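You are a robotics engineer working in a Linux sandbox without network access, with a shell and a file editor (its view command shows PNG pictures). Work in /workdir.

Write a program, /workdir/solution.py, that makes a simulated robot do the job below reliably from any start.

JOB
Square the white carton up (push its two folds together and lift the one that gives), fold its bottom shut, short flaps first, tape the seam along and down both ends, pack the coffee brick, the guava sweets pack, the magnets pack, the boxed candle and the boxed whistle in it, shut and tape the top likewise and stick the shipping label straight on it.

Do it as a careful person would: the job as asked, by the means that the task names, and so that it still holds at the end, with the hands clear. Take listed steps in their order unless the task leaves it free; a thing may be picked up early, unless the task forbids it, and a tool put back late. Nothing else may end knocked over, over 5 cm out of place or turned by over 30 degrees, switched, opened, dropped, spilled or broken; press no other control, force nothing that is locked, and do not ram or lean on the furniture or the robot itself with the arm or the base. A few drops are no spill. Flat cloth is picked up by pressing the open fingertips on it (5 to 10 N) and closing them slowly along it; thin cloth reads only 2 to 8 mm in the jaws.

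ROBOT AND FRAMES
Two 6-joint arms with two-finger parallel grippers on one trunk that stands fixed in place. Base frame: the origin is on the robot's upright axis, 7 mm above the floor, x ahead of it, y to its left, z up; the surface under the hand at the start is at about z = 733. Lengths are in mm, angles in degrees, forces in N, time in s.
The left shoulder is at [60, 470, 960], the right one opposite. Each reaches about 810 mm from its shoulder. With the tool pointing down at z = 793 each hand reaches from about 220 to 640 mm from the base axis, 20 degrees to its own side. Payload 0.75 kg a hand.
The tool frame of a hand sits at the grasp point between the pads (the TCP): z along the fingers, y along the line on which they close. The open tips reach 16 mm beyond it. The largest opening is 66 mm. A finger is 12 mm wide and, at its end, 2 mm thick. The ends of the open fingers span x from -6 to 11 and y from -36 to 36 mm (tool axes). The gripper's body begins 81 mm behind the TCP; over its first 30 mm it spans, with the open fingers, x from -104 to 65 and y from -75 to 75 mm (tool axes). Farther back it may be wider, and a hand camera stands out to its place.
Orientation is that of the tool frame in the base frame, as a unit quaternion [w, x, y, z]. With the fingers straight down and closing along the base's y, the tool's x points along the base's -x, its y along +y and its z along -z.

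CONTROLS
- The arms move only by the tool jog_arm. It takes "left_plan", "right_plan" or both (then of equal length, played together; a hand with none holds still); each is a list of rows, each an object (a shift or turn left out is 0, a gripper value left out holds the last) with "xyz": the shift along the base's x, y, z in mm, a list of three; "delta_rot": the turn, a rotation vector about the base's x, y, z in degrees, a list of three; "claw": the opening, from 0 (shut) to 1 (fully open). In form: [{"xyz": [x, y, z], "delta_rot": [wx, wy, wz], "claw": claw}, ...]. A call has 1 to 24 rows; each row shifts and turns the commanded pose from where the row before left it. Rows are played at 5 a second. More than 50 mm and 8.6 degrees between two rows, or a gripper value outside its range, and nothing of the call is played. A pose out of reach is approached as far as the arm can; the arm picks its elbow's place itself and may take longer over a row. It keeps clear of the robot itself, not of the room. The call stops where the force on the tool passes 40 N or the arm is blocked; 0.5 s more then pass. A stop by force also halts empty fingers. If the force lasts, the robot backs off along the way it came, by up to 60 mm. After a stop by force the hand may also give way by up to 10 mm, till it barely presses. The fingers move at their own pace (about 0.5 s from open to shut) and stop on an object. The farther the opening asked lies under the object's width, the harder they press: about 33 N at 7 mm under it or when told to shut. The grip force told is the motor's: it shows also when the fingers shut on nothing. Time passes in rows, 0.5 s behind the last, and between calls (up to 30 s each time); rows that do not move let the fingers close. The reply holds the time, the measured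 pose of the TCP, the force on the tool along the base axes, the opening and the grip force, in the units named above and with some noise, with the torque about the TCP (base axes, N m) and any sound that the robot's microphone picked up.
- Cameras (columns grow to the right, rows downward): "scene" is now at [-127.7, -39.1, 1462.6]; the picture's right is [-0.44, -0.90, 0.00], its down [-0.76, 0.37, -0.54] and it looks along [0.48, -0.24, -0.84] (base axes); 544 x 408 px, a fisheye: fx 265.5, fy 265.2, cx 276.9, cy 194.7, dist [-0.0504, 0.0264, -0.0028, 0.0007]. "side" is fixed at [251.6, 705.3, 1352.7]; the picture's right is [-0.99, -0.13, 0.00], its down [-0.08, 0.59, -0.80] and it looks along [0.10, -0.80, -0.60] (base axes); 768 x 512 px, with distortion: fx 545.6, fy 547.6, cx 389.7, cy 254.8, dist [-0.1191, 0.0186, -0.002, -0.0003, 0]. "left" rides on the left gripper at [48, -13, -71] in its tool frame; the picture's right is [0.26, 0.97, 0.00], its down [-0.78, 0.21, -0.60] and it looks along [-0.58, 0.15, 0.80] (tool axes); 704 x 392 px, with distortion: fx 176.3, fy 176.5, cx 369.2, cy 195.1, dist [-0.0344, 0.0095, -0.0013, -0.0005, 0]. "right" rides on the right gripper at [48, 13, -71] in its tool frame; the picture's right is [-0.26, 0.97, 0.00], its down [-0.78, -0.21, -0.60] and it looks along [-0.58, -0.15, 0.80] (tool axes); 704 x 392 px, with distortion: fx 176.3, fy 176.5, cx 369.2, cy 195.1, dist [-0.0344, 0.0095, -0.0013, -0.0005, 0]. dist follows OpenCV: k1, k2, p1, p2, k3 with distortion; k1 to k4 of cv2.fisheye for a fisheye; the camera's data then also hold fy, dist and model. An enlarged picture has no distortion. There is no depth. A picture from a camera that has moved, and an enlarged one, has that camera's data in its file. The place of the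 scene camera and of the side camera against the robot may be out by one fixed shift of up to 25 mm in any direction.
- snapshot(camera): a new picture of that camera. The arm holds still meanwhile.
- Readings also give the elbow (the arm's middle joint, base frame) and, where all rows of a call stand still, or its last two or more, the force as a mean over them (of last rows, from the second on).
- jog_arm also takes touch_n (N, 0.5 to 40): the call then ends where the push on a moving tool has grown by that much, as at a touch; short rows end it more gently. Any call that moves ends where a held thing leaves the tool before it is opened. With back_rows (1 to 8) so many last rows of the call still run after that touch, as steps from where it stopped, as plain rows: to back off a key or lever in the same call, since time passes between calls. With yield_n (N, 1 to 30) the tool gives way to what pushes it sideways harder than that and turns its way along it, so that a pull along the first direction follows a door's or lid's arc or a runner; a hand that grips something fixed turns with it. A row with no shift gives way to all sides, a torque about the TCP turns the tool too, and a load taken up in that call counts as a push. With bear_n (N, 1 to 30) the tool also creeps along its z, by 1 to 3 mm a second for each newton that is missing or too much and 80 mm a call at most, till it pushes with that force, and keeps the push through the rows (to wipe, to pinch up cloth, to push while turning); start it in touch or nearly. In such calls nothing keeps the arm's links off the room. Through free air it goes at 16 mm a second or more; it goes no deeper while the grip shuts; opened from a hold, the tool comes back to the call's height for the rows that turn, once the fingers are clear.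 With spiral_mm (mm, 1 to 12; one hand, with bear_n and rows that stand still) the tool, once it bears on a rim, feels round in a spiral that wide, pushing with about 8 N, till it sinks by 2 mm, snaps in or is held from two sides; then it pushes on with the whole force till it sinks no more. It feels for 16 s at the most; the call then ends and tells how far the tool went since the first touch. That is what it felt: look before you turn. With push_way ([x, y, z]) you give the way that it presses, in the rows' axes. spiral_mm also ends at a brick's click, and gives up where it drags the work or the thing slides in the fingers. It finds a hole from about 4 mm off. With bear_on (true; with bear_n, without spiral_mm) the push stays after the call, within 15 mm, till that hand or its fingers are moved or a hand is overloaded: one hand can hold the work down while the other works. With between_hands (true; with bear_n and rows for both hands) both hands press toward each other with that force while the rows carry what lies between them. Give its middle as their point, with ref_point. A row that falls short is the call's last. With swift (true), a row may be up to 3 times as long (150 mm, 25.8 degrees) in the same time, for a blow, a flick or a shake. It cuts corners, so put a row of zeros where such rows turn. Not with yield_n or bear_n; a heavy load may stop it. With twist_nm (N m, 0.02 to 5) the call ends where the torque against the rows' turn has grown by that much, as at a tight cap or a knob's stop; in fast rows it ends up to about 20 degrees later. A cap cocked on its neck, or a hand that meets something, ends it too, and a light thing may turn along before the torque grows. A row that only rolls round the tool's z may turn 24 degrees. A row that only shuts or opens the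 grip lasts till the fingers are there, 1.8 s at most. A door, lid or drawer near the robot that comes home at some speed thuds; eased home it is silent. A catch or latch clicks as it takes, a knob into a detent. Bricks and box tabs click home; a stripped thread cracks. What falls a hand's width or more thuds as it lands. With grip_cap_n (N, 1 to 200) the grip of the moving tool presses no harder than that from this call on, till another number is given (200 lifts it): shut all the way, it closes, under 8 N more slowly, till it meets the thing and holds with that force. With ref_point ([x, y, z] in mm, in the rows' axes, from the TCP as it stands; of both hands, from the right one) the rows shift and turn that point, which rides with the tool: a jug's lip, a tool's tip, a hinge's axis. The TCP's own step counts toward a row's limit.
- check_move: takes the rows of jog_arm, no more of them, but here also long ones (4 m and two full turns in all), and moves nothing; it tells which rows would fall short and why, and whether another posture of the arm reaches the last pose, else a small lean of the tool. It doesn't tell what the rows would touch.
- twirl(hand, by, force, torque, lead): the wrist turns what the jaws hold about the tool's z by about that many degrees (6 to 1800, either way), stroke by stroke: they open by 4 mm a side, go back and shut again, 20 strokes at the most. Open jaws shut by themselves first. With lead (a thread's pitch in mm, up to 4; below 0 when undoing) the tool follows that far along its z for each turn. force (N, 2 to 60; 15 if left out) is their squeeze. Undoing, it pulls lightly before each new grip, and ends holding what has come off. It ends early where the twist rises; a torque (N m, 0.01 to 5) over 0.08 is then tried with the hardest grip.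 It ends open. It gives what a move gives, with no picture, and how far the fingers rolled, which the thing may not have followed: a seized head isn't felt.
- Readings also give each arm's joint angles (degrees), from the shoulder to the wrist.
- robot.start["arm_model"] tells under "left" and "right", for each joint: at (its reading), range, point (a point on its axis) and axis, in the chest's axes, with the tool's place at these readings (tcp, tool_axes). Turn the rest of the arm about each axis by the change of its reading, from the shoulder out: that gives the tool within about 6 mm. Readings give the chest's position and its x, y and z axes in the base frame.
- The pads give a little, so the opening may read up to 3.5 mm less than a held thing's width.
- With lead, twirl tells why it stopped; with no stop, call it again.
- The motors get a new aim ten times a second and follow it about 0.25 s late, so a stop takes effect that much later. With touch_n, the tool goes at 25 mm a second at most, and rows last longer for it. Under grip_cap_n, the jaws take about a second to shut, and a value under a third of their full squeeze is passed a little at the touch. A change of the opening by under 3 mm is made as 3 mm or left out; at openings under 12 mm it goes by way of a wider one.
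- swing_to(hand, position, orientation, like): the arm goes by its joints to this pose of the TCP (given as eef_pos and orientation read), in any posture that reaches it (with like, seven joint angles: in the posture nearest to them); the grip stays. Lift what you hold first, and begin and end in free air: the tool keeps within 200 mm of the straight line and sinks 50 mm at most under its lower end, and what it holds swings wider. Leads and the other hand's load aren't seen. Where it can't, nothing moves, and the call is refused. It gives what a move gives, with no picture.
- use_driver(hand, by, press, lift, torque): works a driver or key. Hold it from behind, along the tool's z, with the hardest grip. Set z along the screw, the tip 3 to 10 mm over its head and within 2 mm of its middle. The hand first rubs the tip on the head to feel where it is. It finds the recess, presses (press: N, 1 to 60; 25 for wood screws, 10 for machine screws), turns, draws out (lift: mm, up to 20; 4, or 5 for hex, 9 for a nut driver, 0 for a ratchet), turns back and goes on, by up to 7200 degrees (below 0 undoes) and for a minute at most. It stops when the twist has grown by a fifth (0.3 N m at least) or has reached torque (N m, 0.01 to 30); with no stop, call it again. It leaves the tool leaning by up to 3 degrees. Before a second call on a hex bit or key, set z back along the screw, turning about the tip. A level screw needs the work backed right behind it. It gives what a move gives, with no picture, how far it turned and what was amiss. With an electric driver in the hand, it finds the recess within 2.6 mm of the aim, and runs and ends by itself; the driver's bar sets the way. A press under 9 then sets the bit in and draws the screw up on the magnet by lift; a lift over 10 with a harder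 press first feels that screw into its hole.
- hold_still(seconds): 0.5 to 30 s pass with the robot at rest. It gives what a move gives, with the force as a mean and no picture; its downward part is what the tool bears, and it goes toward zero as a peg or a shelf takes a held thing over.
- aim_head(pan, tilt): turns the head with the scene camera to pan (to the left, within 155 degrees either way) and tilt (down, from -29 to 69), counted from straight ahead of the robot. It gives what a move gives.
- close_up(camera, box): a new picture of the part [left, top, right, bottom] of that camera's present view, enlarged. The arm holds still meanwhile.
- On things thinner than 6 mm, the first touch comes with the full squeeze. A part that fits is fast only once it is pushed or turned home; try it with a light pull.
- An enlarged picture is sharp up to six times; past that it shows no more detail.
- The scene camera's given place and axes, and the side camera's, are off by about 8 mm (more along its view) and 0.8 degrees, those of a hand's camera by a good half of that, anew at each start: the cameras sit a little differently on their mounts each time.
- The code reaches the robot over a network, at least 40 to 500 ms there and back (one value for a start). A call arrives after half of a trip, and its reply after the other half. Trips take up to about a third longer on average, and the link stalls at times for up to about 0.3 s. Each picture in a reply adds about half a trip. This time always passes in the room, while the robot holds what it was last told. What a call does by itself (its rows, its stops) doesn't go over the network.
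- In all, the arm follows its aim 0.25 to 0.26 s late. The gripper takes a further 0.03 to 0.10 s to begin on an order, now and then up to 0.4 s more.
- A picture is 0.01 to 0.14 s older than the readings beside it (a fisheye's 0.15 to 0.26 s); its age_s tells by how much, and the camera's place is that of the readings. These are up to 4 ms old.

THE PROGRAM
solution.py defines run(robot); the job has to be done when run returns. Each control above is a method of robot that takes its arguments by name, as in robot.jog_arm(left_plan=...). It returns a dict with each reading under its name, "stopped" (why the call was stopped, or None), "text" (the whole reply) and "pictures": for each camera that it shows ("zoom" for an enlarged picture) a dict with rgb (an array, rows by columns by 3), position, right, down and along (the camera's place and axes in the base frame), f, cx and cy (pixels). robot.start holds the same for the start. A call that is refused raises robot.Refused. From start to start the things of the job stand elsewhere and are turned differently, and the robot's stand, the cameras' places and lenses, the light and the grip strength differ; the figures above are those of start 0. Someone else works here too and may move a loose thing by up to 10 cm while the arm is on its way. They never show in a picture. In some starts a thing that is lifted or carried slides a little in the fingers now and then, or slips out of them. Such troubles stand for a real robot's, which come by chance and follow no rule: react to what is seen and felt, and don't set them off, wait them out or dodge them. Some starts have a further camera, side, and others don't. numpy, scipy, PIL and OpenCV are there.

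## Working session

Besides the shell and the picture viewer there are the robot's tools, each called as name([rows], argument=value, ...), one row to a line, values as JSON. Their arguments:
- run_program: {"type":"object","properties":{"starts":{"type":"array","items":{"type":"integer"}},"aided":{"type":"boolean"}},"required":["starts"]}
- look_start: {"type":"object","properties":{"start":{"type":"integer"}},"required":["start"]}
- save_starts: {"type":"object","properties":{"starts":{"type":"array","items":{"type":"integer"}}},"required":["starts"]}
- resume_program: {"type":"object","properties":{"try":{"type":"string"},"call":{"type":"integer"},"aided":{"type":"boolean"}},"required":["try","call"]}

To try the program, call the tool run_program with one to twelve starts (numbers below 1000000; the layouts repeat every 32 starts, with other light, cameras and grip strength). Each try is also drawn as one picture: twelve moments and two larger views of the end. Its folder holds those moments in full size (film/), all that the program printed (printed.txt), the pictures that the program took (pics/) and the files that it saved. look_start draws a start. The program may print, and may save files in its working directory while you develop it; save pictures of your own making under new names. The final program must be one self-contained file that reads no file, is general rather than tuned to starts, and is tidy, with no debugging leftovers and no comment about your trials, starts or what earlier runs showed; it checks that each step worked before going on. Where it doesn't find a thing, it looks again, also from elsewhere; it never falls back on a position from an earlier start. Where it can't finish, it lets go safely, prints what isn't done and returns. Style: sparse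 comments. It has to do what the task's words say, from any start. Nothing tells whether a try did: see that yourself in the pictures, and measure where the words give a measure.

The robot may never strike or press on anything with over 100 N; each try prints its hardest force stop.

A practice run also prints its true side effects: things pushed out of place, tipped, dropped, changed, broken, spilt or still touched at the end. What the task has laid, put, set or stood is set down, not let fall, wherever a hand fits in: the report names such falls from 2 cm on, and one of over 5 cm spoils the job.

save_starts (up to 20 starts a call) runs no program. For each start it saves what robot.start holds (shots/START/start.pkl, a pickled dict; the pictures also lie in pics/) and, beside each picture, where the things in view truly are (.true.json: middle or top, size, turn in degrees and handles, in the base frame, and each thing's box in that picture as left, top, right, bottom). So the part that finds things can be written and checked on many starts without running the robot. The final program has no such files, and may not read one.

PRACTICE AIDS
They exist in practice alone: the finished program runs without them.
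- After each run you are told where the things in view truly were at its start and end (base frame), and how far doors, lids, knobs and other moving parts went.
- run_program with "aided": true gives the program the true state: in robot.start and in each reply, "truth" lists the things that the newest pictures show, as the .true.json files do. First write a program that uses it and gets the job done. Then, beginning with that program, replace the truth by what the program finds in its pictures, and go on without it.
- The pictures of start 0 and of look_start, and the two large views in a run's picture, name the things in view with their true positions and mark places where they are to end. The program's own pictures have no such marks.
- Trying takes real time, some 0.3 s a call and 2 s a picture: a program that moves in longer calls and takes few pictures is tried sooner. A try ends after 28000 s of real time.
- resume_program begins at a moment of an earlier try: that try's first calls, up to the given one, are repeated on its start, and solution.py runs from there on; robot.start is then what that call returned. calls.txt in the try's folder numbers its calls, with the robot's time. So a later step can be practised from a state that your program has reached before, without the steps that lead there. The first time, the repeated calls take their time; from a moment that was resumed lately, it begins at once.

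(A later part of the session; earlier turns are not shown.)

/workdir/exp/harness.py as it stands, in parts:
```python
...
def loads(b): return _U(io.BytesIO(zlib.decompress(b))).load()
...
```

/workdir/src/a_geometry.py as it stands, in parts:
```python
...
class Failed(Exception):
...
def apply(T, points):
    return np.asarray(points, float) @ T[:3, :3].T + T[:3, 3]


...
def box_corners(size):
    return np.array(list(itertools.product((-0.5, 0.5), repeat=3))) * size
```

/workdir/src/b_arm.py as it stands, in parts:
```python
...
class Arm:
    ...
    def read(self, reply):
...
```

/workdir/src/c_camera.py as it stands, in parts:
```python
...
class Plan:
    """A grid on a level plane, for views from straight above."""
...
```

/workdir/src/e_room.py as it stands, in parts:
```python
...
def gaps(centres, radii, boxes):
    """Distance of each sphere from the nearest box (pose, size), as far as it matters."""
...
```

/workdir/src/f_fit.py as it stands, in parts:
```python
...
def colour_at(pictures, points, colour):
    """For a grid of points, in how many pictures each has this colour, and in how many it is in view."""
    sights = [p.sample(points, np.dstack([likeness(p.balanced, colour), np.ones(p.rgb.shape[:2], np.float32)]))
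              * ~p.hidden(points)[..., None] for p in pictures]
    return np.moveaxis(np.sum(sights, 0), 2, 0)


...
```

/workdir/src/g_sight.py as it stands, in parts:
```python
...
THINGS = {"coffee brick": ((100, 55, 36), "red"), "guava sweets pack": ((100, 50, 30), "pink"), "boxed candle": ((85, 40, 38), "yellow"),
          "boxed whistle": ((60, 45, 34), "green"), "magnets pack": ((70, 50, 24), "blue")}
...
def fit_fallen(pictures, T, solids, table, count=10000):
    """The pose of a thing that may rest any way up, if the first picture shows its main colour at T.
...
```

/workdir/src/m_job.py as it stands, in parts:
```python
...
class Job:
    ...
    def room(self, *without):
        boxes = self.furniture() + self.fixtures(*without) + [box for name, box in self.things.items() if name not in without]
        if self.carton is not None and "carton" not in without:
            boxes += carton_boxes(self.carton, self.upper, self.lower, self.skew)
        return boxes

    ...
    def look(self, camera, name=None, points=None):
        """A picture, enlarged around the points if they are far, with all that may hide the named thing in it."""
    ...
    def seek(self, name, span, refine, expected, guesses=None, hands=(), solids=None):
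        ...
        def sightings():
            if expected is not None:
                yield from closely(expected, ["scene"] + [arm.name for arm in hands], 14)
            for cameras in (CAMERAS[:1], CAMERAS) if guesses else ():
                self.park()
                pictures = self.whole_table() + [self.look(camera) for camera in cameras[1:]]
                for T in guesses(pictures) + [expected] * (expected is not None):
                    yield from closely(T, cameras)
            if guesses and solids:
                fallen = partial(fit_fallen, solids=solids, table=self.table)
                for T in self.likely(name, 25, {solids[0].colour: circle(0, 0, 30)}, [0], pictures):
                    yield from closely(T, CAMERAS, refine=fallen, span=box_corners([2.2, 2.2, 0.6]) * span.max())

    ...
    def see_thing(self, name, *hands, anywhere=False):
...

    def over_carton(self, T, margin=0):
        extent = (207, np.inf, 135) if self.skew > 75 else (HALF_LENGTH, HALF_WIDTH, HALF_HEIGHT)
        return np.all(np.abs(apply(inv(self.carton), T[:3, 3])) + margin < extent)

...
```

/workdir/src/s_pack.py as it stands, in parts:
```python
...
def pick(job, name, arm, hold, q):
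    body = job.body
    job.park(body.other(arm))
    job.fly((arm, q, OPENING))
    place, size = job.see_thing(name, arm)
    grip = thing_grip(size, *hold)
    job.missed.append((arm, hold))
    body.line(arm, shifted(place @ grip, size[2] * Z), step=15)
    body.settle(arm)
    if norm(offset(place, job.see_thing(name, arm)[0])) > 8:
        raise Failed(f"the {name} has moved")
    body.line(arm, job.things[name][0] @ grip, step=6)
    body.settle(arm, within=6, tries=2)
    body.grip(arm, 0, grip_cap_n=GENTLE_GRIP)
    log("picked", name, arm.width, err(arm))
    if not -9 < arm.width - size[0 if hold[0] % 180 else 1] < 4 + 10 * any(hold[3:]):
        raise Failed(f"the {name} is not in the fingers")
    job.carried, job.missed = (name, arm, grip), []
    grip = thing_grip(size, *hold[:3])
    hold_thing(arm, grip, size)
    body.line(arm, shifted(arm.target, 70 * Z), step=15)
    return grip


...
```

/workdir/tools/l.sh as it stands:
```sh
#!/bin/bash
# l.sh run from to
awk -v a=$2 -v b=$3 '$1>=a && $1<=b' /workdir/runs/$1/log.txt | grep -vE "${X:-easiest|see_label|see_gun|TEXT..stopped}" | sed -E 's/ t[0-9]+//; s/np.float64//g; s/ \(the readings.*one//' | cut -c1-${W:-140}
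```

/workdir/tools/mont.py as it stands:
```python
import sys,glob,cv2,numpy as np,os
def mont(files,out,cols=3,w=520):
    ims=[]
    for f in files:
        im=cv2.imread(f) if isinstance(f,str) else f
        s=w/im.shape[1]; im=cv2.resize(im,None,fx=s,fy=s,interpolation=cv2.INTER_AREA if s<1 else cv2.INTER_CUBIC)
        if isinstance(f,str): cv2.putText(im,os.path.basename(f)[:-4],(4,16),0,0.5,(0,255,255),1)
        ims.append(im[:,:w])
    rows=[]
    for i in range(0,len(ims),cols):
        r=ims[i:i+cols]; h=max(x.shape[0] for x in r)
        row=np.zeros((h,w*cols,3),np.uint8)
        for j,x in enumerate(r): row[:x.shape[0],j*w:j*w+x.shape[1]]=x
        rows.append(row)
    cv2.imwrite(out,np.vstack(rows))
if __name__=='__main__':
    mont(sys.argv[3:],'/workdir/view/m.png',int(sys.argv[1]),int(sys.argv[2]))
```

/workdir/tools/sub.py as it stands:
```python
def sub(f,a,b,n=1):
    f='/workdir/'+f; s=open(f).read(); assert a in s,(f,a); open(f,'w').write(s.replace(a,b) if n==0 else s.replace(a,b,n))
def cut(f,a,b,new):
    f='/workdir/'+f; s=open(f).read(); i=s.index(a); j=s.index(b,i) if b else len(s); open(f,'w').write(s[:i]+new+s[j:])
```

```bash
cd /workdir && cat src/f_fit.py src/g_sight.py
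```

```text
# ---------------------------------------------------------------- fitting shapes to pictures

WOOD = vec(1.32, 1, 0.73)
HUES = {"red": (3.5, 8, 0.4), "pink": (335, 19, 0.28), "blue": (212, 25, 0.3), "green": (135, 40, 0.3), "yellow": (52, 14, 0.42),
        "wood": (28, 9, 0.28), "tape": (25, 9, 0.68), "brown": (26, 16, 0.4)}


def ramp(value, width):
    return np.clip(0.5 + value / width, 0, 1)


def likeness(rgb, colour):
    """From 0 to 1, for colours balanced so that the table's wood is WOOD."""
    h, s, v = np.moveaxis(cv2.cvtColor(np.float32(rgb), cv2.COLOR_RGB2HSV), -1, 0)
    if colour in HUES:
        hue, within, least = HUES[colour]
        h = h + 30 * (s - 0.55) * (colour == "yellow")  # in shade only its saturation tells yellow from wood
        return ramp(within - np.abs(wrap(h - hue)), 5) * ramp(s - least, 0.12) * ramp(v - 0.14, 0.08)
    if colour == "table":
        return np.maximum(likeness(rgb, "wood"), likeness(rgb, "grey") / 2)
    if colour == "not wood":
        return 1 - likeness(rgb, "wood") * (1 - likeness(rgb, "tape"))
    return {"grey": ramp(0.3 - s, 0.2) * ramp(v - 0.4, 0.3), "white": ramp(0.2 - s, 0.15) * ramp(v - 1, 0.4),
            "black": ramp(0.75 - v - 0.7 * s, 0.25)}[colour]


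class Solid:
    """A prism over a convex outline, with its edges cut into short pieces."""

    def __init__(self, outline, low, high, colour, piece=16.0):
        outline = np.float32(outline)
        outline = np.c_[cv2.convexHull(outline)[:, 0], np.zeros(len(cv2.convexHull(outline)))]
        following = np.roll(outline, -1, 0)
        outward = np.cross(following - outline, Z)
        outward /= norm(outward, axis=1)[:, None]
        self.colour = colour
        self.normals, self.levels = np.r_[outward, [Z, -Z]], np.r_[(outward * outline).sum(1), high, -low]
        edges = [(a + z * Z, b + z * Z) for z in (low, high) for a, b in zip(outline, following)]
        edges += [(a + low * Z, a + high * Z) for a in outline]
        cuts = [np.linspace(a, b, int(np.ceil(norm(b - a) / piece)) + 1) for a, b in edges if norm(b - a) > 5]
        self.pieces = np.concatenate([np.stack([c[:-1], c[1:]], 1) for c in cuts])

    def hit(self, T, eye, rays):
        """How far along each ray it is met, and on which face."""
        slopes = rays @ (T[:3, :3] @ self.normals.T) + 1e-9
        t = (self.levels - self.normals @ apply(inv(T), eye)) / slopes
        entering = np.where(slopes < 0, t, -np.inf)
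        first = entering.max(-1)
        return np.where((first > 0) & (first <= np.where(slopes > 0, t, np.inf).min(-1)), first, 9.0), entering.argmax(-1)


def block(size, colour, middle=(0, 0, 0), piece=16.0):
    corners = box_corners(size) + middle
    return Solid(corners[::2, :2], corners[0, 2], corners[1, 2], colour, piece)


def circle(x, y, radius, corners=24):
    return np.array([(x + radius * cos(a), y + radius * sin(a)) for a in np.arange(corners) * 360 / corners])


def edge_evidence(picture, solids, poses, reach):
    """The pieces of edge in view (solid, place on it, normal in the picture), how well each shows at each offset, and its weight.

    Pieces that fall together in the picture share their weight."""
    owner = np.concatenate([[k] * len(s.pieces) for k, s in enumerate(solids)])
    local = np.concatenate([s.pieces for s in solids])
    ends = np.concatenate([apply(T, s.pieces) for s, T in zip(solids, poses)])
    rays = ends.mean(1) - picture.eye
    uv = picture.project(ends)
    keep = (norm(uv[:, 1] - uv[:, 0], axis=1) > 3) & np.all((uv > 4) & (uv < vec(*picture.rgb.shape[1::-1]) - 5), (1, 2))
    keep &= ~picture.hidden(ends.mean(1))
    for s, T in zip(solids, poses):
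        keep[keep] = s.hit(T, picture.eye, rays[keep])[0] > 1 - 1.5 / norm(rays[keep], axis=1)
    owner, local, ends, rays, uv = [a[keep] for a in (owner, local, ends, rays, uv)]
    across = np.cross(ends[:, 1] - ends[:, 0], rays)
    across *= 0.8 / norm(across, axis=1)[:, None]
    depth, face = np.swapaxes([s.hit(T, picture.eye, np.stack([rays - across, rays + across])) for s, T in zip(solids, poses)], 0, 1)
    front = depth.argmin(0)
    faces = np.concatenate([s.normals @ T[:3, :3].T for s, T in zip(solids, poses)])
    facing = faces[np.cumsum([0] + [len(s.normals) for s in solids])[front] + np.take_along_axis(face, front[None], 0)[0].astype(int)]
    depth = depth.min(0)
    colours = np.where(depth < 9, np.array([s.colour for s in solids])[front], "")
    step = ((depth[0, :, None] * (rays - across) - depth[1, :, None] * (rays + across)) * facing[0]).sum(1)
    keep = (colours[0] != colours[1]) | ((facing[0] * facing[1]).sum(1) < 0.85) | (np.abs(step) > 2.5)
    if not keep.any():
        return None
    normal = (uv[:, 1] - uv[:, 0])[:, ::-1] * [1, -1]
    normal *= (np.sign((normal * (picture.project(ends[:, 0] + across) - uv[:, 0])).sum(1)) / norm(normal, axis=1))[:, None]
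    along = np.linspace(uv[keep, 0], uv[keep, 1], 7)[1:-1, :, None] + normal[keep, None] * np.arange(-reach - 5, reach + 6)[:, None]
    strips = np.mean([cv2.remap(picture.balanced, np.float32(a), None, cv2.INTER_LINEAR, borderMode=cv2.BORDER_REPLICATE) for a in along], 0)
    light = np.log(strips + 0.15)
    contrast = norm(light[:, 6:-4] - light[:, 4:-6], axis=2)
    evidence = contrast / (contrast + 0.25)
    for colour in set(colours.ravel()) - {""}:
        sums = np.cumsum(likeness(strips, colour), 1)
        rise = (sums[:, 9:-1] - sums[:, 5:-5] - sums[:, 4:-6] + sums[:, :-10]) / 4
        evidence += 0.7 * np.maximum(rise * (1.0 * (colours[1, keep] == colour) - (colours[0, keep] == colour))[:, None], -0.2)
    normal, middle, length = normal[keep], uv[keep].mean(1), norm(uv[keep, 1] - uv[keep, 0], axis=1)
    apart = middle[:, None] - middle
    together = (np.abs((apart * normal).sum(2)) < 5) & (norm(apart, axis=2) < length / 2 + 1) & (np.abs(normal @ normal.T) > 0.95)
    return owner[keep], local[keep].mean(1), normal, np.float32(evidence), 1 / together.sum(0)


def fit(pictures, solids, model, spread):
    """The values, near 0 by their spread, for which model() poses the solids as the pictures show them.

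    Returns them with the number of pieces of edge that bear them out, and the number in view."""
    random = np.random.default_rng(0)
    spread = vec(*spread)
    x = np.zeros(len(spread))
    for width, reach, smooth in ((1, 60, 2.5), (0.4, 24, 1.5), (0.12, 8, 0.7)):
        poses = np.array([model(spread * (x + d)) for d in np.r_[[0 * x], 0.01 * np.eye(len(x))]])
        slopes, rows, weights = [], [], []
        for picture in pictures:
            seen = edge_evidence(picture, solids, poses[0], reach)
            if seen:
                owner, local, normal, evidence, weight = seen
                uv = picture.project(np.einsum("knij,nj->kni", poses[:, owner, :3], np.c_[local, np.ones(len(local))]))
                slopes.append(((uv[1:] - uv[0]) * normal).sum(2) / 0.01)
                rows.append(evidence)
                weights += list(weight)
        if not rows:
            return spread * x, 0, 0
        slopes, rows = np.hstack(slopes), np.vstack(rows)

        def read(rows, steps):
            columns = np.float32(steps @ slopes + reach)
            return cv2.remap(rows, columns, 0 * columns + np.arange(len(rows), dtype=np.float32), cv2.INTER_LINEAR)

        best, steps = 0 * x, width * random.normal(size=(1500, len(x)))
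        for k in range(9):
            scores = read(cv2.GaussianBlur(rows, (31, 1), smooth * max(2 - k / 3, 1)), steps).sum(1) - 0.5 * ((x + steps) ** 2).sum(1)
            elite = steps[np.argsort(-scores)[:40]]
            best, (a, b, c) = elite[0], elite[random.integers(40, size=(3, 400))]
            steps = np.r_[elite, [0 * x], a + (0.6 * (b - c) + 0.03 * width * random.normal(size=a.shape)) * (random.random(a.shape) < 0.8)]
        x, found = x + best, read(cv2.dilate(rows, np.ones((1, 3))), best[None])[0]
    inner = [(0.8 * s.pieces + 0.2 * s.pieces.mean((0, 1)), T) for s, T in zip(solids, model(spread * x)) if s.colour == solids[0].colour]
    shown, seen = colour_at(pictures, np.concatenate([apply(T, points) for points, T in inner]), solids[0].colour)
    return spread * x, (found > 0.55) @ weights * (shown.sum() >= 0.2 * seen.sum()), sum(weights)


def colour_at(pictures, points, colour):
    """For a grid of points, in how many pictures each has this colour, and in how many it is in view."""
    sights = [p.sample(points, np.dstack([likeness(p.balanced, colour), np.ones(p.rgb.shape[:2], np.float32)]))
              * ~p.hidden(points)[..., None] for p in pictures]
    return np.moveaxis(np.sum(sights, 0), 2, 0)


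def candidates(pictures, plan, outlines, turns, count=1, allowed=True, share=0.08):
    """The poses on a plan at which the outlines best cover their colours, and little around them does."""
    half = int(max(norm(outline, axis=1).max() for outline in outlines.values()) / plan.cell) + 6
    scores = np.zeros((len(turns), *plan.points.shape[:2]), np.float32)
    for colour, outline in outlines.items():
        shown, seen = colour_at(pictures, plan.points, colour)
        signs = np.float32((shown * allowed - share * seen) / np.maximum(seen, 1))
        for score, turn in zip(scores, turns):
            corners = np.int32(np.round(outline @ rz(turn)[:2, :2].T / plan.cell + half))
            pattern = cv2.fillConvexPoly(np.zeros((2 * half + 1,) * 2, np.float32), cv2.convexHull(corners[:, ::-1].copy()), 1)
            kernel = (1.7 * pattern - 0.7 * cv2.dilate(pattern, np.ones((9, 9)))) / pattern.sum()
            score += cv2.filter2D(signs, -1, kernel, borderType=cv2.BORDER_CONSTANT)
    score, found = np.where(allowed, scores.max(0), -1), []
    for _ in range(count):
        cell = np.unravel_index(score.argmax(), score.shape)
        found.append(pose(plan.points[cell], rz(turns[scores.argmax(0)[cell]])))
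        cv2.circle(score, cell[::-1], half // 2 + 4, -1, -1)
    return found
# ---------------------------------------------------------------- finding the things

TABLE = vec(750, 1210)
THINGS = {"coffee brick": ((100, 55, 36), "red"), "guava sweets pack": ((100, 50, 30), "pink"), "boxed candle": ((85, 40, 38), "yellow"),
          "boxed whistle": ((60, 45, 34), "green"), "magnets pack": ((70, 50, 24), "blue")}
GUN_SOLIDS = [block((127, 20.5, 31), "red", (-88, -17, 29), 11), Solid(circle(36, 8, 54.5), 5, 54, "tape"),
              Solid([*circle(141, -52, 12.5, 10), (75, -25), (80, 0)], 5, 53, "tape"),
              Solid(circle(36, 8, 37.5), 53, 54.3, "red"), Solid(circle(141, -52, 12, 10), 54, 58, "black")]
GUN_SPAN = box_corners([370, 170, 90]) + 29 * Z
LABEL_SOLIDS = [block((114, 76, 0.4), "white", piece=12)]
CARTON_SOLIDS = [block(size, "grey", piece=28) for _, size in carton_boxes(np.eye(4))]
SEAM_TAPE = block((250, 48, 41), "brown", (0, 0, HALF_HEIGHT - 18), 28)


def rectangle(size, middle=(0, 0)):
    return box_corners([*size[:2], 0])[::2, :2] + middle


def fit_pose(pictures, T, solids, spread, pivot=np.eye(4)):
    """The pose near T of a rigid thing; the spread is that of shifts and turns along the axes of its pivot."""
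    def model(x):
        return [T @ pivot @ nudged(np.eye(4), x) @ inv(pivot)] * len(solids)
    x, found, seen = fit(pictures, solids, model, spread)
    return model(x)[0], found, seen


def on_table(shift, turn):
    return shift, shift, 0.7, 0.2, 0.2, turn


def merit(fit):
    *_, found, seen = fit
    return found - 0.45 * seen


best_fit = partial(max, key=merit)


def sure(found, seen, least):
    return found >= max(np.clip(0.45 * seen + 7, 14, least), 0.52 * seen)


def fit_fallen(pictures, T, solids, table, count=10000):
    """The pose of a thing that may rest any way up, if the first picture shows its main colour at T.

    The first of several solids may hang over the table's edge."""
    random, ray = np.random.default_rng(0), T[:3, 3] - pictures[0].eye
    feet = np.vstack([solid.pieces[:, 0] for solid in solids[1:] or solids])
    turns = Rotation.from_quat(random.normal(size=(count, 4))).as_matrix()
    spots = random.choice(np.vstack([random.choice(s.pieces[:, 0], (500, 4)).mean(1) for s in solids if s.colour == solids[0].colour]), count)
    places = T[:3, 3] - np.einsum("nij,nj->ni", turns, spots)
    places += np.outer(table + random.exponential(9, count) - places[:, 2] - (turns[:, 2] @ feet.T).min(1), ray / ray[2])
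    cover = 0
    for solid, colour in zip(solids, (solids[0].colour, "not wood", "tape")):
        inner = 0.8 * random.choice(solid.pieces[:, 0], 40) + 0.2 * solid.pieces.mean((0, 1))
        shown, seen = colour_at(pictures, inner @ turns.swapaxes(1, 2) + places[:, None], colour)
        cover += (shown - 0.3 * seen).mean(1)
    fits = [(pose(places[k], turns[k]), 0, 0) for k in np.argsort(cover)[-70:]]
    for number, spread in ((70, 14), (12, 12), (4, 5)) if cover.max() > 0 else ():
        fits = [fit_pose(pictures, T, solids, [spread] * 6) for T, _, _ in fits[-number:]]
        fits = sorted(((T, found * (apply(T, feet)[:, 2].min() > table - 12), seen) for T, found, seen in fits), key=merit)
    return fits[-1]


def levelled(T, height):
    return pose([*T[:2, 3], height], rz(heading(T[:3, 0])))


def face_up(T, size):
    """The same box with its z axis up, or toward the robot if it stands on end."""
    roll = max(range(0, 360, 90), key=lambda a: T[:3, :3] @ rx(a) @ Z @ [-0.2, 0, 1])
    return T @ pose(R=rx(roll)), size[[0, 2, 1]] if roll % 180 else size


def find_platform(pictures):
    """The arms' platform ends where its even grey gives way to the table."""
    T, size = PLATFORM
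    across = np.arange(-20, 21)
    points = apply(T, size / 2 * [1, 0, 1]) + across[:, None, None] * X + np.arange(-300, 301, 4)[:, None] * Y
    changes = sum(np.abs(np.diff(np.float32(p.sample(points)), axis=0)).sum((1, 2)) for p in pictures)
    return shifted(T, across[changes.argmax()] * X), size


def find_table(picture, height):
    """Pose and size of the table's top."""
    plan = Plan(height, (0, -1000), (1100, 800), 8.0)
    T, = candidates([picture], plan, {"table": rectangle(TABLE)}, range(-30, 31), share=0.5)
    shown, seen = colour_at([picture], plan.points, "table")
    local, limits = apply(inv(T), plan.points)[..., :2], np.array([-TABLE / 2, TABLE / 2])

    def score(limits):
        return ((shown - seen / 2) * ramp(np.minimum(local - limits[0], limits[1] - local).min(2), plan.cell)).sum()

    for edge in np.eye(4).reshape(4, 2, 2):
        limits = max((limits + edge * d for d in sorted(range(-96, 97, 4), key=abs)), key=score)
    return T @ pose([*limits.mean(0), 0]), limits[1] - limits[0]


def find_leaflet(picture, top):
    """The box of the instructions that lean at the back of the table, if they are seen."""
    lean, size = pose(133 * Z, ry(27)), vec(4, 420, 297)
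    refine = partial(fit_pose, [picture], solids=[block(size, "grey", piece=24)], pivot=inv(lean))
    T = best_fit(refine(top @ pose([x, y, 0]) @ lean, spread=on_table(35, 3)) for x in (110, 170, 230) for y in range(-350, 351, 70))[0]
    T, found, seen = refine(T, spread=on_table(10, 3))
    log("leaflet", found, seen, ii(apply(inv(top), T[:3, 3])))
    return [(T, size + 12)] if found > max(20, 0.75 * seen) else []


def lying(C):
    return abs(C[2, 2]) < 0.5


def sealed(folds):
    """Only flaps that are known to be taped down are given a fold of exactly 90."""
    return bool(np.all(folds == 90))


def skewed(C, skew, to):
    return C @ ground_frame(np.eye(4), skew) @ inv(ground_frame(np.eye(4), to)) if lying(C) else C


def seated(height, C, skew, upper, lower):
    """The state of a carton that rests at this height. Its upper end is the one that faces up or the robot."""
    if C[2, 2] < C[2, 1]:
        C, skew, upper, lower = C @ pose(R=rx(180)), -skew, lower[[0, 3, 2, 1]], 45 * np.round(upper[[0, 3, 2, 1]] / 45)
    return shifted(C, (height - lowest(carton_boxes(C, 0 * upper, lower, skew))) * Z), skew, upper, lower


def fit_carton(pictures, C, skew, upper, lower, shift=14, turn=4, bend=6):
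    """Pose, skew and folds of the carton on the table near these."""
    def state(x):
        return nudged(skewed(C, skew, skew + x[3]), vec(*x[:2], 0, 0, 0, x[2])), skew + x[3], upper + x[4:] * (not sealed(upper))

    def model(x):
        T, skew, upper = state(x)
        return [part for part, _ in carton_boxes(T, upper, lower, skew)] + [T] * sealed(upper)

    upper = upper * (upper > 8)
    loose = np.where((upper > 15) & (np.abs(upper - 90) > 3), bend, 1.0) if skew < 80 else [0.1] * 4
    spread = [shift, shift, turn, 0.1 if skew > 85 else bend if lying(C) else 1.5, *loose]
    x, found, seen = fit(pictures, CARTON_SOLIDS + [SEAM_TAPE] * sealed(upper), model, spread)
    return *state(x), lower, found, seen


def fit_flaps(pictures, C, skew, upper, lower):
    """As fit_carton, for flaps that may stand at any angle."""
    best = fit_carton(pictures, *fit_carton(pictures, C, skew, upper, lower)[:4])
    for k, proof in ((1, 6), (3, 3), (0, 3), (2, 3)) if best[1] < 45 and not sealed(upper) else ():
        if k % 2 and not lying(C) or best[2][1::2].max() < 25:
            other = best_fit(fit_carton(pictures, *best[:2], np.where(np.arange(4) == k, fold, best[2]), lower, bend=12)
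                             for fold in (0, 45, 90 if k % 2 else 95))
            best = other if merit(other) > merit(best) + proof else best
    return best


def search_carton(pictures, C, skew, upper, lower):
    """As fit_flaps, for a carton that has been pushed about, has toppled or has sunk together."""
    table = lowest(carton_boxes(C, 0 * upper, lower, skew))
    states = [seated(table, C @ pose(R=rx(roll)), skew, upper, lower) for roll in (0, 90, -90) if abs(skew) < 15 or not roll]
    if lying(C) and upper[1] < 30:
        states += [(skewed(C, skew, to), to, upper * (to < 45), lower) for to in (FLAT, 60, 30, 4) if abs(to - skew) > 5]
    for reach, step, turns in (50, 50, [0]), (180, 60, (-40, -20, 0, 20, 40)):
        moves = itertools.product(*[range(-reach, reach + 1, step)] * 2, [0], [0], [0], turns)
        fits = sorted((fit_carton(pictures, nudged(T, move), *shape, 25, 10, 10) for move in moves for T, *shape in states), key=merit)
        best = fit_flaps(pictures, *best_fit(fit_carton(pictures, *rough[:4]) for rough in fits[-6:])[:4])
        if best[4] > 0.66 * best[5]:
            break
    return best
```

```bash
cd /workdir && for d in runs/115*; do echo -n "${d: -3}: "; grep -A1 " in K " $d/log.txt | grep see_thing | awk '$1>250{printf "%s %s %s%s%s%s | ",$4,$6,$7" ",$8" ",$9,$10}'; echo; done; ls runs/115_start103/o_032[0-4]* runs/115_start100/o_029[0-1]* runs/115_start100/o_0391*; python3 tools/mont.py 3 520 runs/115_start103/o_0323* runs/115_start100/o_0290* runs/115_start100/o_0391*
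```

```text
100: 0/39!     | 40/43 swe (-0 -0 2;-0.4) | 26/26 can (1 0 3;-0.7) | 13/13!     | 30/30 p (0 -0 -2;-0.3) | 
101: 47/47 br (0 -1 1;0.2) | 27/27 swe (-2 0 2;1.3) | 26/26 can (-2 -0 -1;0.2) | 34/34 p (2 0 -3;-0.9) | 49/53 whi (0 -1 -0;0.8) | 15/17 whi (0 1 3;-1.5) | 
102: 42/42 br (4 -1 -3;0.2) | 45/45 swe (-0 -1 2;0.3) | 26/26 can (-2 -1 -2;-0.3) | 27/27 whi (1 1 3;-0.7) | 42/44 p (3 -0 -4;-0.3) | 
103: 0/44!     | 46/48 swe (4 0 -4;-0.9) | 
104: 46/51 br (2 2 0;-1.4) | 38/41 swe (-0 3 2;-0.4) | 16/17 whi (-3 1 3;-0.3) | 31/31 p (2 1 -4;-0.7) | 71/71 can (-0 3 -0;-0.2) | 25/26 can (-2 2 1;-0.1) | 
106: 
113: 40/42 br (-0 1 1;-1.0) | 45/45 swe (-1 1 1;-0.2) | 26/26 can (-3 2 -2;-0.4) | 15/15 whi (-0 1 2;-0.1) | 34/34 p (2 1 -4;-0.9) | 
119: 46/48 br (1 -1 2;-0.7) | 47/47 swe (3 0 -3;-0.2) | 17/17 can (-3 -1 1;-0.1) | 24/24 whi (-0 -1 3;0.7) | 33/33 p (4 0 -4;-0.9) | 
123: 37/38 br (0 1 2;-0.7) | 25/26 can (-0 3 3;-0.3) | 21/21 whi (-2 1 -2;0.1) | 33/33 p (2 0 -5;-0.7) | 73/77 swe (0 1 -0;-0.2) | 44/44 swe (2 2 -2;0.1) | 
137: 44/52 br (1 -0 1;-0.6) | 45/45 swe (-0 0 1;0.2) | 26/26 can (-1 0 -1;-0.0) | 22/31 p (5 3 -33;1.9) | 52/54 whi (-1 -0 -0;0.8) | 14/14 whi (-2 -1 2;-0.5) | 
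runs/115_start100/o_0290_0.jpg
runs/115_start100/o_0290_1.jpg
runs/115_start100/o_0391_0.jpg
runs/115_start100/o_0391_1.jpg
runs/115_start103/o_0323_0.jpg
runs/115_start103/o_0323_1.jpg
```

View /workdir/view/m.png

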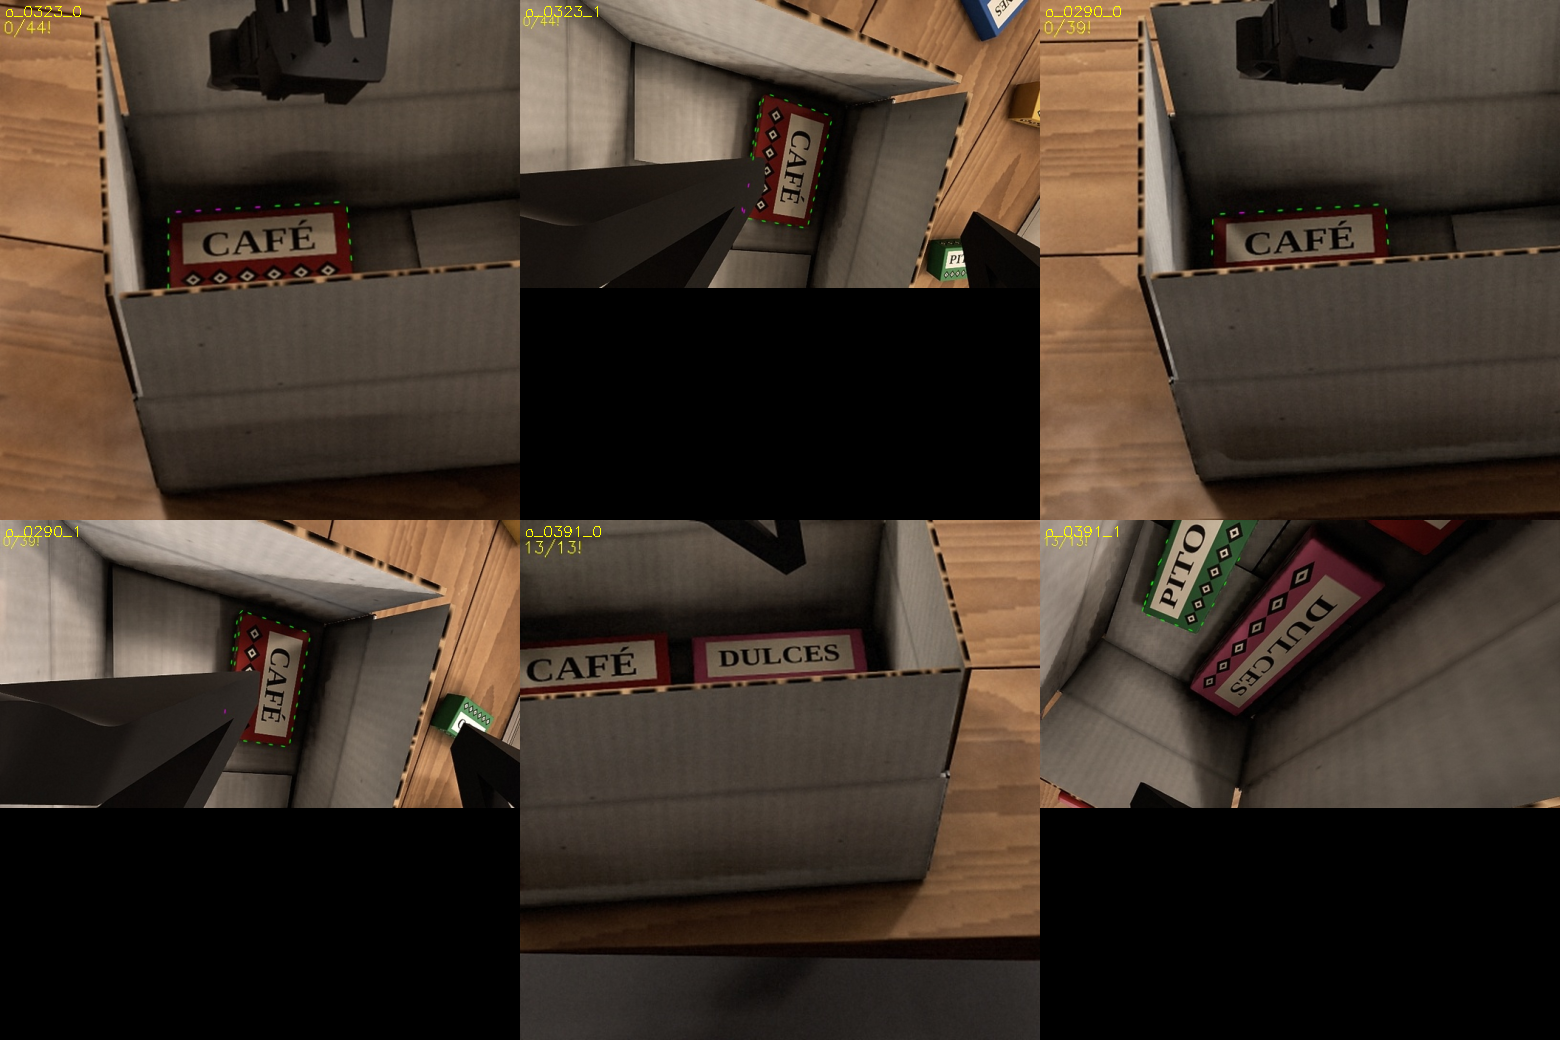

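```bash
cd /workdir && grep "see_thing" runs/115_start103/log.txt | awk '$1>320 && $1<450' | cut -c1-200; grep "see_thing" runs/115_start100/log.txt | awk '$1>288 && $1<430' | cut -c1-200; grep -B3 -A3 "22/31" runs/115_start137/log.txt | cut -c1-200
```

```text
323 t647 see_thing 0/44! FAILED
323 t647 TROUBLE the coffee brick is not to be seen fill:2679>pack_one:2517>see_thing:1441
350 t656 see_thing 18/51! 25/43 25/51! 51/94 45/93! 24/100! 60/75 coffee br (389 -564 50; -48.5) (55 36)
351 t656 see_thing 51/51 guava swe (1 1 -0; 0.4) (50 30)
352 t656 see_thing 36/36 boxed can (0 1 -0; 0.1) (40 38)
353 t656 see_thing 16/16 boxed whi (-1 -0 -0; -1.4) (45 34)
354 t656 see_thing 36/39 magnets p (-0 -0 -0; -0.3) (50 24)
357 t689 see_thing 77/77 guava swe (1 1 0; 0.4) (50 30)
360 t691 see_thing 74/74 guava swe (1 1 -0; 0.4) (50 30)
374 t717 see_thing 46/48 guava swe (4 0 -4; -0.9) (50 30)
383 t736 see_thing 22/36 coffee br (386 -566 50; -47.5) (55 36)
409 t751 see_thing 18/51! 23/51! 15/31! 29/100! 41/94! 44/94! 42/87! 57/76 coffee br (398 -523 49; -57.7) (55 36)
415 t802 see_thing 27/47 coffee br (400 -525 46; -59.2) (55 36)
442 t817 see_thing 17/51! 26/51! 14/31! 49/94 28/100! 45/93! 44/87! 43/60 coffee br (404 -524 46; -31.8) (36 55)
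446 t862 see_thing 0/55! FAILED
446 t862 TROUBLE the coffee brick is not to be seen fill:2679>pack_one:2515>pick:2342>see_thing:1441
290 t579 see_thing 0/39! FAILED
290 t579 TROUBLE the coffee brick is not to be seen fill:2679>pack_one:2517>see_thing:1441
320 t588 see_thing 14/29! 0/38! 0/15! 0/73! 14/32! 13/25! 12/15! 24/24 coffee br (4 -1 -4; -0.1) (36 55)
321 t588 see_thing 51/51 guava swe (0 0 -0; -0.6) (50 30)
322 t588 see_thing 48/48 boxed can (0 -0 -0; -0.8) (40 38)
323 t588 see_thing 18/18 boxed whi (0 0 0; 1.3) (45 34)
324 t588 see_thing 37/39 magnets p (0 1 -0; 1.2) (50 24)
327 t634 see_thing 76/76 guava swe (0 0 -0; -0.5) (50 30)
330 t636 see_thing 71/73 guava swe (0 -0 0; -0.5) (50 30)
344 t660 see_thing 40/43 guava swe (-0 -0 2; -0.4) (50 30)
347 t666 see_thing 72/72 boxed can (-0 0 0; -0.2) (40 38)
352 t670 see_thing 69/69 boxed can (-0 0 0; -0.2) (40 38)
369 t700 see_thing 26/26 boxed can (1 0 3; -0.7) (40 38)
373 t709 see_thing 41/41 boxed whi (1 1 -1; 0.3) (45 34)
377 t712 see_thing 39/39 boxed whi (2 1 -1; 0.2) (45 34)
391 t736 see_thing 13/13! FAILED
391 t736 TROUBLE the boxed whistle is not to be seen fill:2679>pack_one:2517>see_thing:1441
425 t746 see_thing 0/0! 0/27! 0/30! 0/34! 0/0! 0/33! 0/0! 0/0! 0/0! FAILED
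426 t746 see_thing 39/39 magnets p (0 1 -0; 1.2) (50 24)
429 t773 see_thing 60/60 magnets p (0 1 0; 1.2) (50 24)
601 t1256 see_carton 73/100 at (359 23 97) err (5 -1 1 1) skew -1 (2 1 1 1) W88 B[90 90? 90 90] T[1 0? 0 6]
604 t1262 see_held 38/39 magnets p (1 0 -0; -0.8) slid (1 0 0 0 -1 0)
608 t1273 magnets pack  in K (56 -33 2) want (55 -32 12) yaw -0.15 tilt 0 e (0 -1 -3 0 0 0) 58.10 carton (-5 0 -1)
610 t1273 see_thing 22/31 magnets p (5 3 -33; 1.9) (50 24)
610 t1273 plan aside boxed whi left (0, 45, 0, 24, -11) (601 38) (325 415)
614 t1286 see_thing 22/22 boxed whi (-1 1 -0; 0.4) (45 34)
618 t1290 see_thing 22/22 boxed whi (-0 1 -0; 0.4) (45 34)
```

```bash
cd /workdir && ls runs/115_start103/o_0350*| wc -l; python3 tools/mont.py 3 480 $(ls runs/115_start103/o_0350* | sort -V | tail -3)
```

```text
15
```

View /workdir/view/m.png

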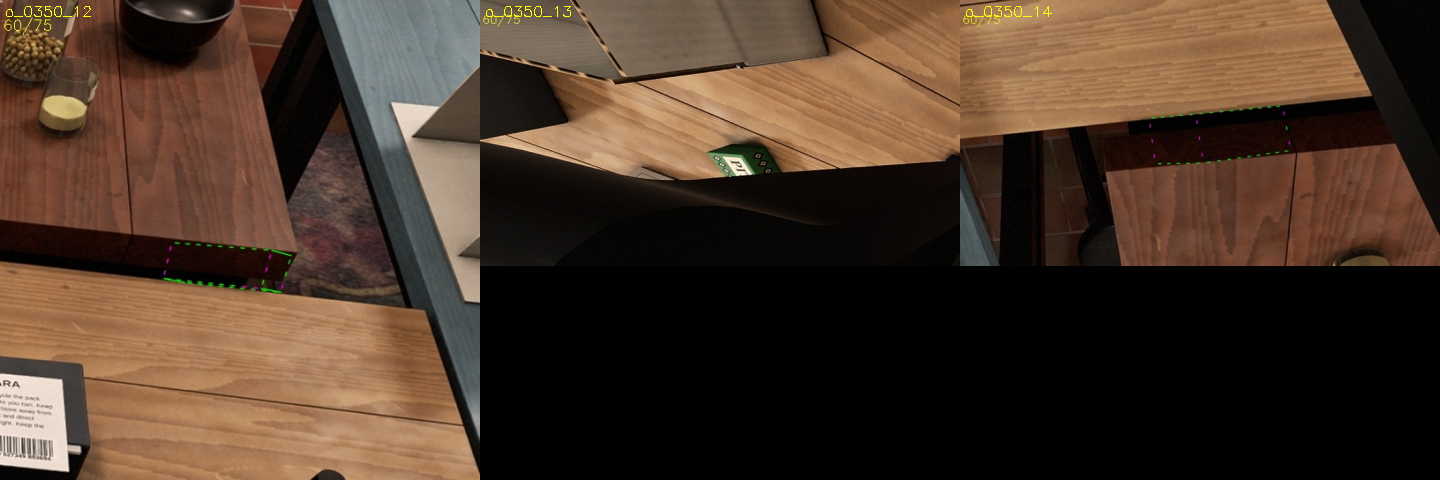

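```bash
cd /workdir && cat > /tmp/t3.py <<'EOF'
exec(open('/workdir/tools/vis.py').read())
class S: n=t=0
for f in sorted(glob.glob('/workdir/runs/115*/kp_*see_thing.pkl')):
    SPY=S(); (before,looks),SPY.T=loads(open(f,'rb').read()); job,m,a,k=loads(before)
    name=a[0]
    if name not in job.things or job.skew>75 or len(a)<2: continue
    place,size=job.things[name]
    if not job.over_carton(place): continue
    pics=[]
    for c,p in looks[:2]: p.balanced=np.float32(p.rgb*job.body.balance[c]); pics.append(p)
    points=apply(place,Plan(size[2]/2,-size[:2]/2,size[:2]/2,2).points)
    o=[]
    for n in THINGS:
        shown,seen=colour_at(pics,points,THINGS[n][1]); o.append((n==name,shown.sum()/max(seen.sum(),1)))
    print(f[23:26],name.split()[-1][:4],'%.2f/%.2f s%.1f'%(max(v for t,v in o if t),max(v for t,v in o if not t),seen.mean()),end='; ')
EOF
python3 /tmp/t3.py
```

```text
100 bric 0.28/0.00 s1.4; 100 pack 0.34/0.02 s1.6; 100 cand 0.27/0.00 s1.0; 100 whis 0.32/0.01 s1.0; 100 pack 0.43/0.01 s1.7; 101 bric 0.39/0.01 s1.7; 101 pack 0.38/0.01 s1.1; 101 cand 0.26/0.00 s1.0; 101 pack 0.42/0.01 s1.8; 101 whis 0.33/0.01 s0.8; 102 bric 0.38/0.01 s1.5; 102 pack 0.36/0.01 s1.7; 102 cand 0.24/0.00 s1.0; 102 whis 0.30/0.01 s1.0; 102 pack 0.39/0.01 s1.9; 103 bric 0.37/0.01 s1.6; 103 pack 0.34/0.03 s1.8; 104 bric 0.38/0.01 s1.3; 104 pack 0.30/0.04 s1.3; 104 whis 0.26/0.01 s0.7; 104 pack 0.33/0.02 s1.6; 104 cand 0.33/0.00 s1.0; 113 bric 0.37/0.01 s1.5; 113 pack 0.34/0.03 s1.7; 113 cand 0.29/0.00 s1.0; 113 whis 0.33/0.02 s0.8; 113 pack 0.39/0.01 s1.8; 119 bric 0.40/0.01 s1.5; 119 pack 0.35/0.02 s1.7; 119 cand 0.31/0.00 s0.9; 119 whis 0.30/0.01 s1.0; 119 pack 0.39/0.01 s1.8; 123 bric 0.39/0.01 s1.4; 123 cand 0.27/0.00 s1.0; 123 whis 0.27/0.01 s1.0; 123 pack 0.34/0.01 s1.8; 123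 pack 0.36/0.03 s1.4; 137 bric 0.40/0.01 s1.3; 137 pack 0.40/0.01 s1.5; 137 cand 0.31/0.00 s1.0; 137 pack 0.31/0.01 s1.7; 137 whis 0.36/0.02 s0.7; 
```

```bash
cd /workdir && python3 - <<'EOF'
exec(open('tools/sub.py').read())
f='src/s_pack.py'
sub(f,'''            job.see_thing(name, arm)
            return True''','''            if not job.shows_colour(name, arm):
                raise Failed(f"the {name} is not in the carton")
            return True''')
f='src/m_job.py'
sub(f,"    def over_carton(",'''    def shows_colour(self, name, arm):
        """Whether a thing is where it was put, for places too dark and narrow to see its edges."""
        place, size = self.things[name]
        pictures = [self.look(camera, name, apply(place, box_corners(size + 80))) for camera in ("scene", arm.name)]
        shown, seen = colour_at(pictures, apply(place, Plan(size[2] / 2, -size[:2] / 2, size[:2] / 2).points), THINGS[name][1])
        return shown.sum() >= 0.08 * seen.sum()

    def over_carton(''')
sub(f,"partial(fit_fallen, solids=solids, table=self.table)","partial(fit_fallen, solids=solids, table=self.table, rests=self.room(name))")
f='src/g_sight.py'
sub(f,"def fit_fallen(pictures, T, solids, table, count=10000):","def fit_fallen(pictures, T, solids, table, rests, count=10000):")
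sub(f,"The pose of a thing that may rest any way up, if","The pose of a thing that may lie any way up on these boxes, if")
sub(f,'''        fits = sorted(((T, found * (apply(T, feet)[:, 2].min() > table - 12), seen) for T, found, seen in fits), key=merit)''',
'''        fits = sorted(((T, found * borne(apply(T, feet)), seen) for T, found, seen in fits), key=merit)''')
sub(f,'''    random, ray = np.random.default_rng(0), T[:3, 3] - pictures[0].eye
    feet''','''    def borne(points):
        return points[:, 2].min() > table - 12 and gaps(points, 0, rests).min() < 16

    random, ray = np.random.default_rng(0), T[:3, 3] - pictures[0].eye
    feet''')
EOF
W=200 tools/l.sh 115_start106 236 330; grep -n "^31[2-5]" runs/115_start106/calls.txt | cut -c1-400
```

```text
238 see_carton 186/219 at (329 -107 111) err (2 -2 1 0) skew 2 (90 47 89 46) W88 B[89 89 46 48] T[0? 0 0? 5?]
239 CHECKPOINT fold1 real 648
260 see_held_gun 76/95 roller err (-3 1 8) slid (-2 5 -1 -5 -2 -1) 20.90
266 see_held_gun 77/94 roller err (0 -2 6) slid (-2 2 1 -1 1 0) 21.80
272 deep 11.00 (2 4 4)
280 see_carton 101/109 at (329 -107 111) err (2 -2 1 0) skew 3 (90 46 89 48) W88 B[89 89 46 48] T[0? 0? 0? 2?]
289 see_carton 76/114 at (329 -107 111) err (3 -2 1 0) skew 2 (89 88 89 88) W88 B[90 90 90 90] T[0 0? 0? 2?]
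290 aim (-161 0 -55) read (-163 1 -56) true (-157 -1 -59) F (-1 1 1) 11.00 (-3 2 0)
291 see_held_gun 95/107 roller err (3 -7 -2) slid (-3 0 -2 1 -1 -1) 11.00
292 aim (-138 0 -55) read (-138 0 -57) true (-131 1 -56) F (-1 -1 -10) 11.00 (-3 2 0)
293 TEXT ['heard: rip']
293 aim (-128 0 -22) read (-129 1 -26) true (-132 3 -32) F (-7 -1 -10) 12.60 (-3 2 0)
294 TEXT ['heard: rip']
294 aim (-128 0 -8) read (-128 3 -13) true (-133 6 -19) F (-6 -2 -9) 12.80 (-3 2 0)
296 aim (-106 0 26) read (-105 1 25) true (-98 1 23) F (-4 5 -5) 10.90 (-3 2 0)
300 see_held_gun 71/91 roller err (2 -3 2) slid (0 3 1 2 1 0) 10.90
301 TEXT ['heard: rip']
301 aim (-106 0 12) read (-105 1 13) true (-100 -3 12) F (1 0 4) 10.90 (-3 2 0)
302 aim (-106 0 12) read (-106 0 13) true (-102 -2 10) F (0 -2 13) 11.00 (-3 2 0)
303 TEXT ['heard: rip, rip']
303 aim (-35 0 12) read (-42 1 13) true (-38 0 12) F (-5 3 6) 10.90 (-3 2 0)
308 TEXT ['heard: rip, rip, rip, rip']
309 TEXT ['heard: rip']
309 aim (120 0 12) read (113 1 13) true (116 0 11) F (-7 4 3) 10.90 (-3 3 0)
311 aim (142 -5 -12) read (142 -3 -9) true (146 -5 -11) F (-10 6 -4) 10.90 (-3 3 0)
312 aim (136 -5 -18) read (129 1 -48) true (142 13 -58) F (24 -10 -8) 11.80 (-3 3 0)
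313 aim (133 -5 -18) read (126 0 -52) true (143 10 -65) F (21 -9 -9) 12.40 (-3 3 0)
314 TEXT ['stopped in row 5 (right hand): the arm was blocked; the commanded pose is now the measured one']
314 TROUBLE a move was stopped in row 5 (right hand): the arm was blocked; the commanded pose is now the measured one tape_seam:2664>lay_tape:2200>roll:2149>line:389>move:328
318 see_carton 32/54 at (333 -111 113) err (2 -3 1 0) skew 3 (89 88 89 89) W88 B[90 90 90 90] T[0 0? 0? 2?]
312:312 599.9 s jog_arm
313:313 602.0 s jog_arm
314:314 603.7 s jog_arm
315:315 605.5 s hold_still
```

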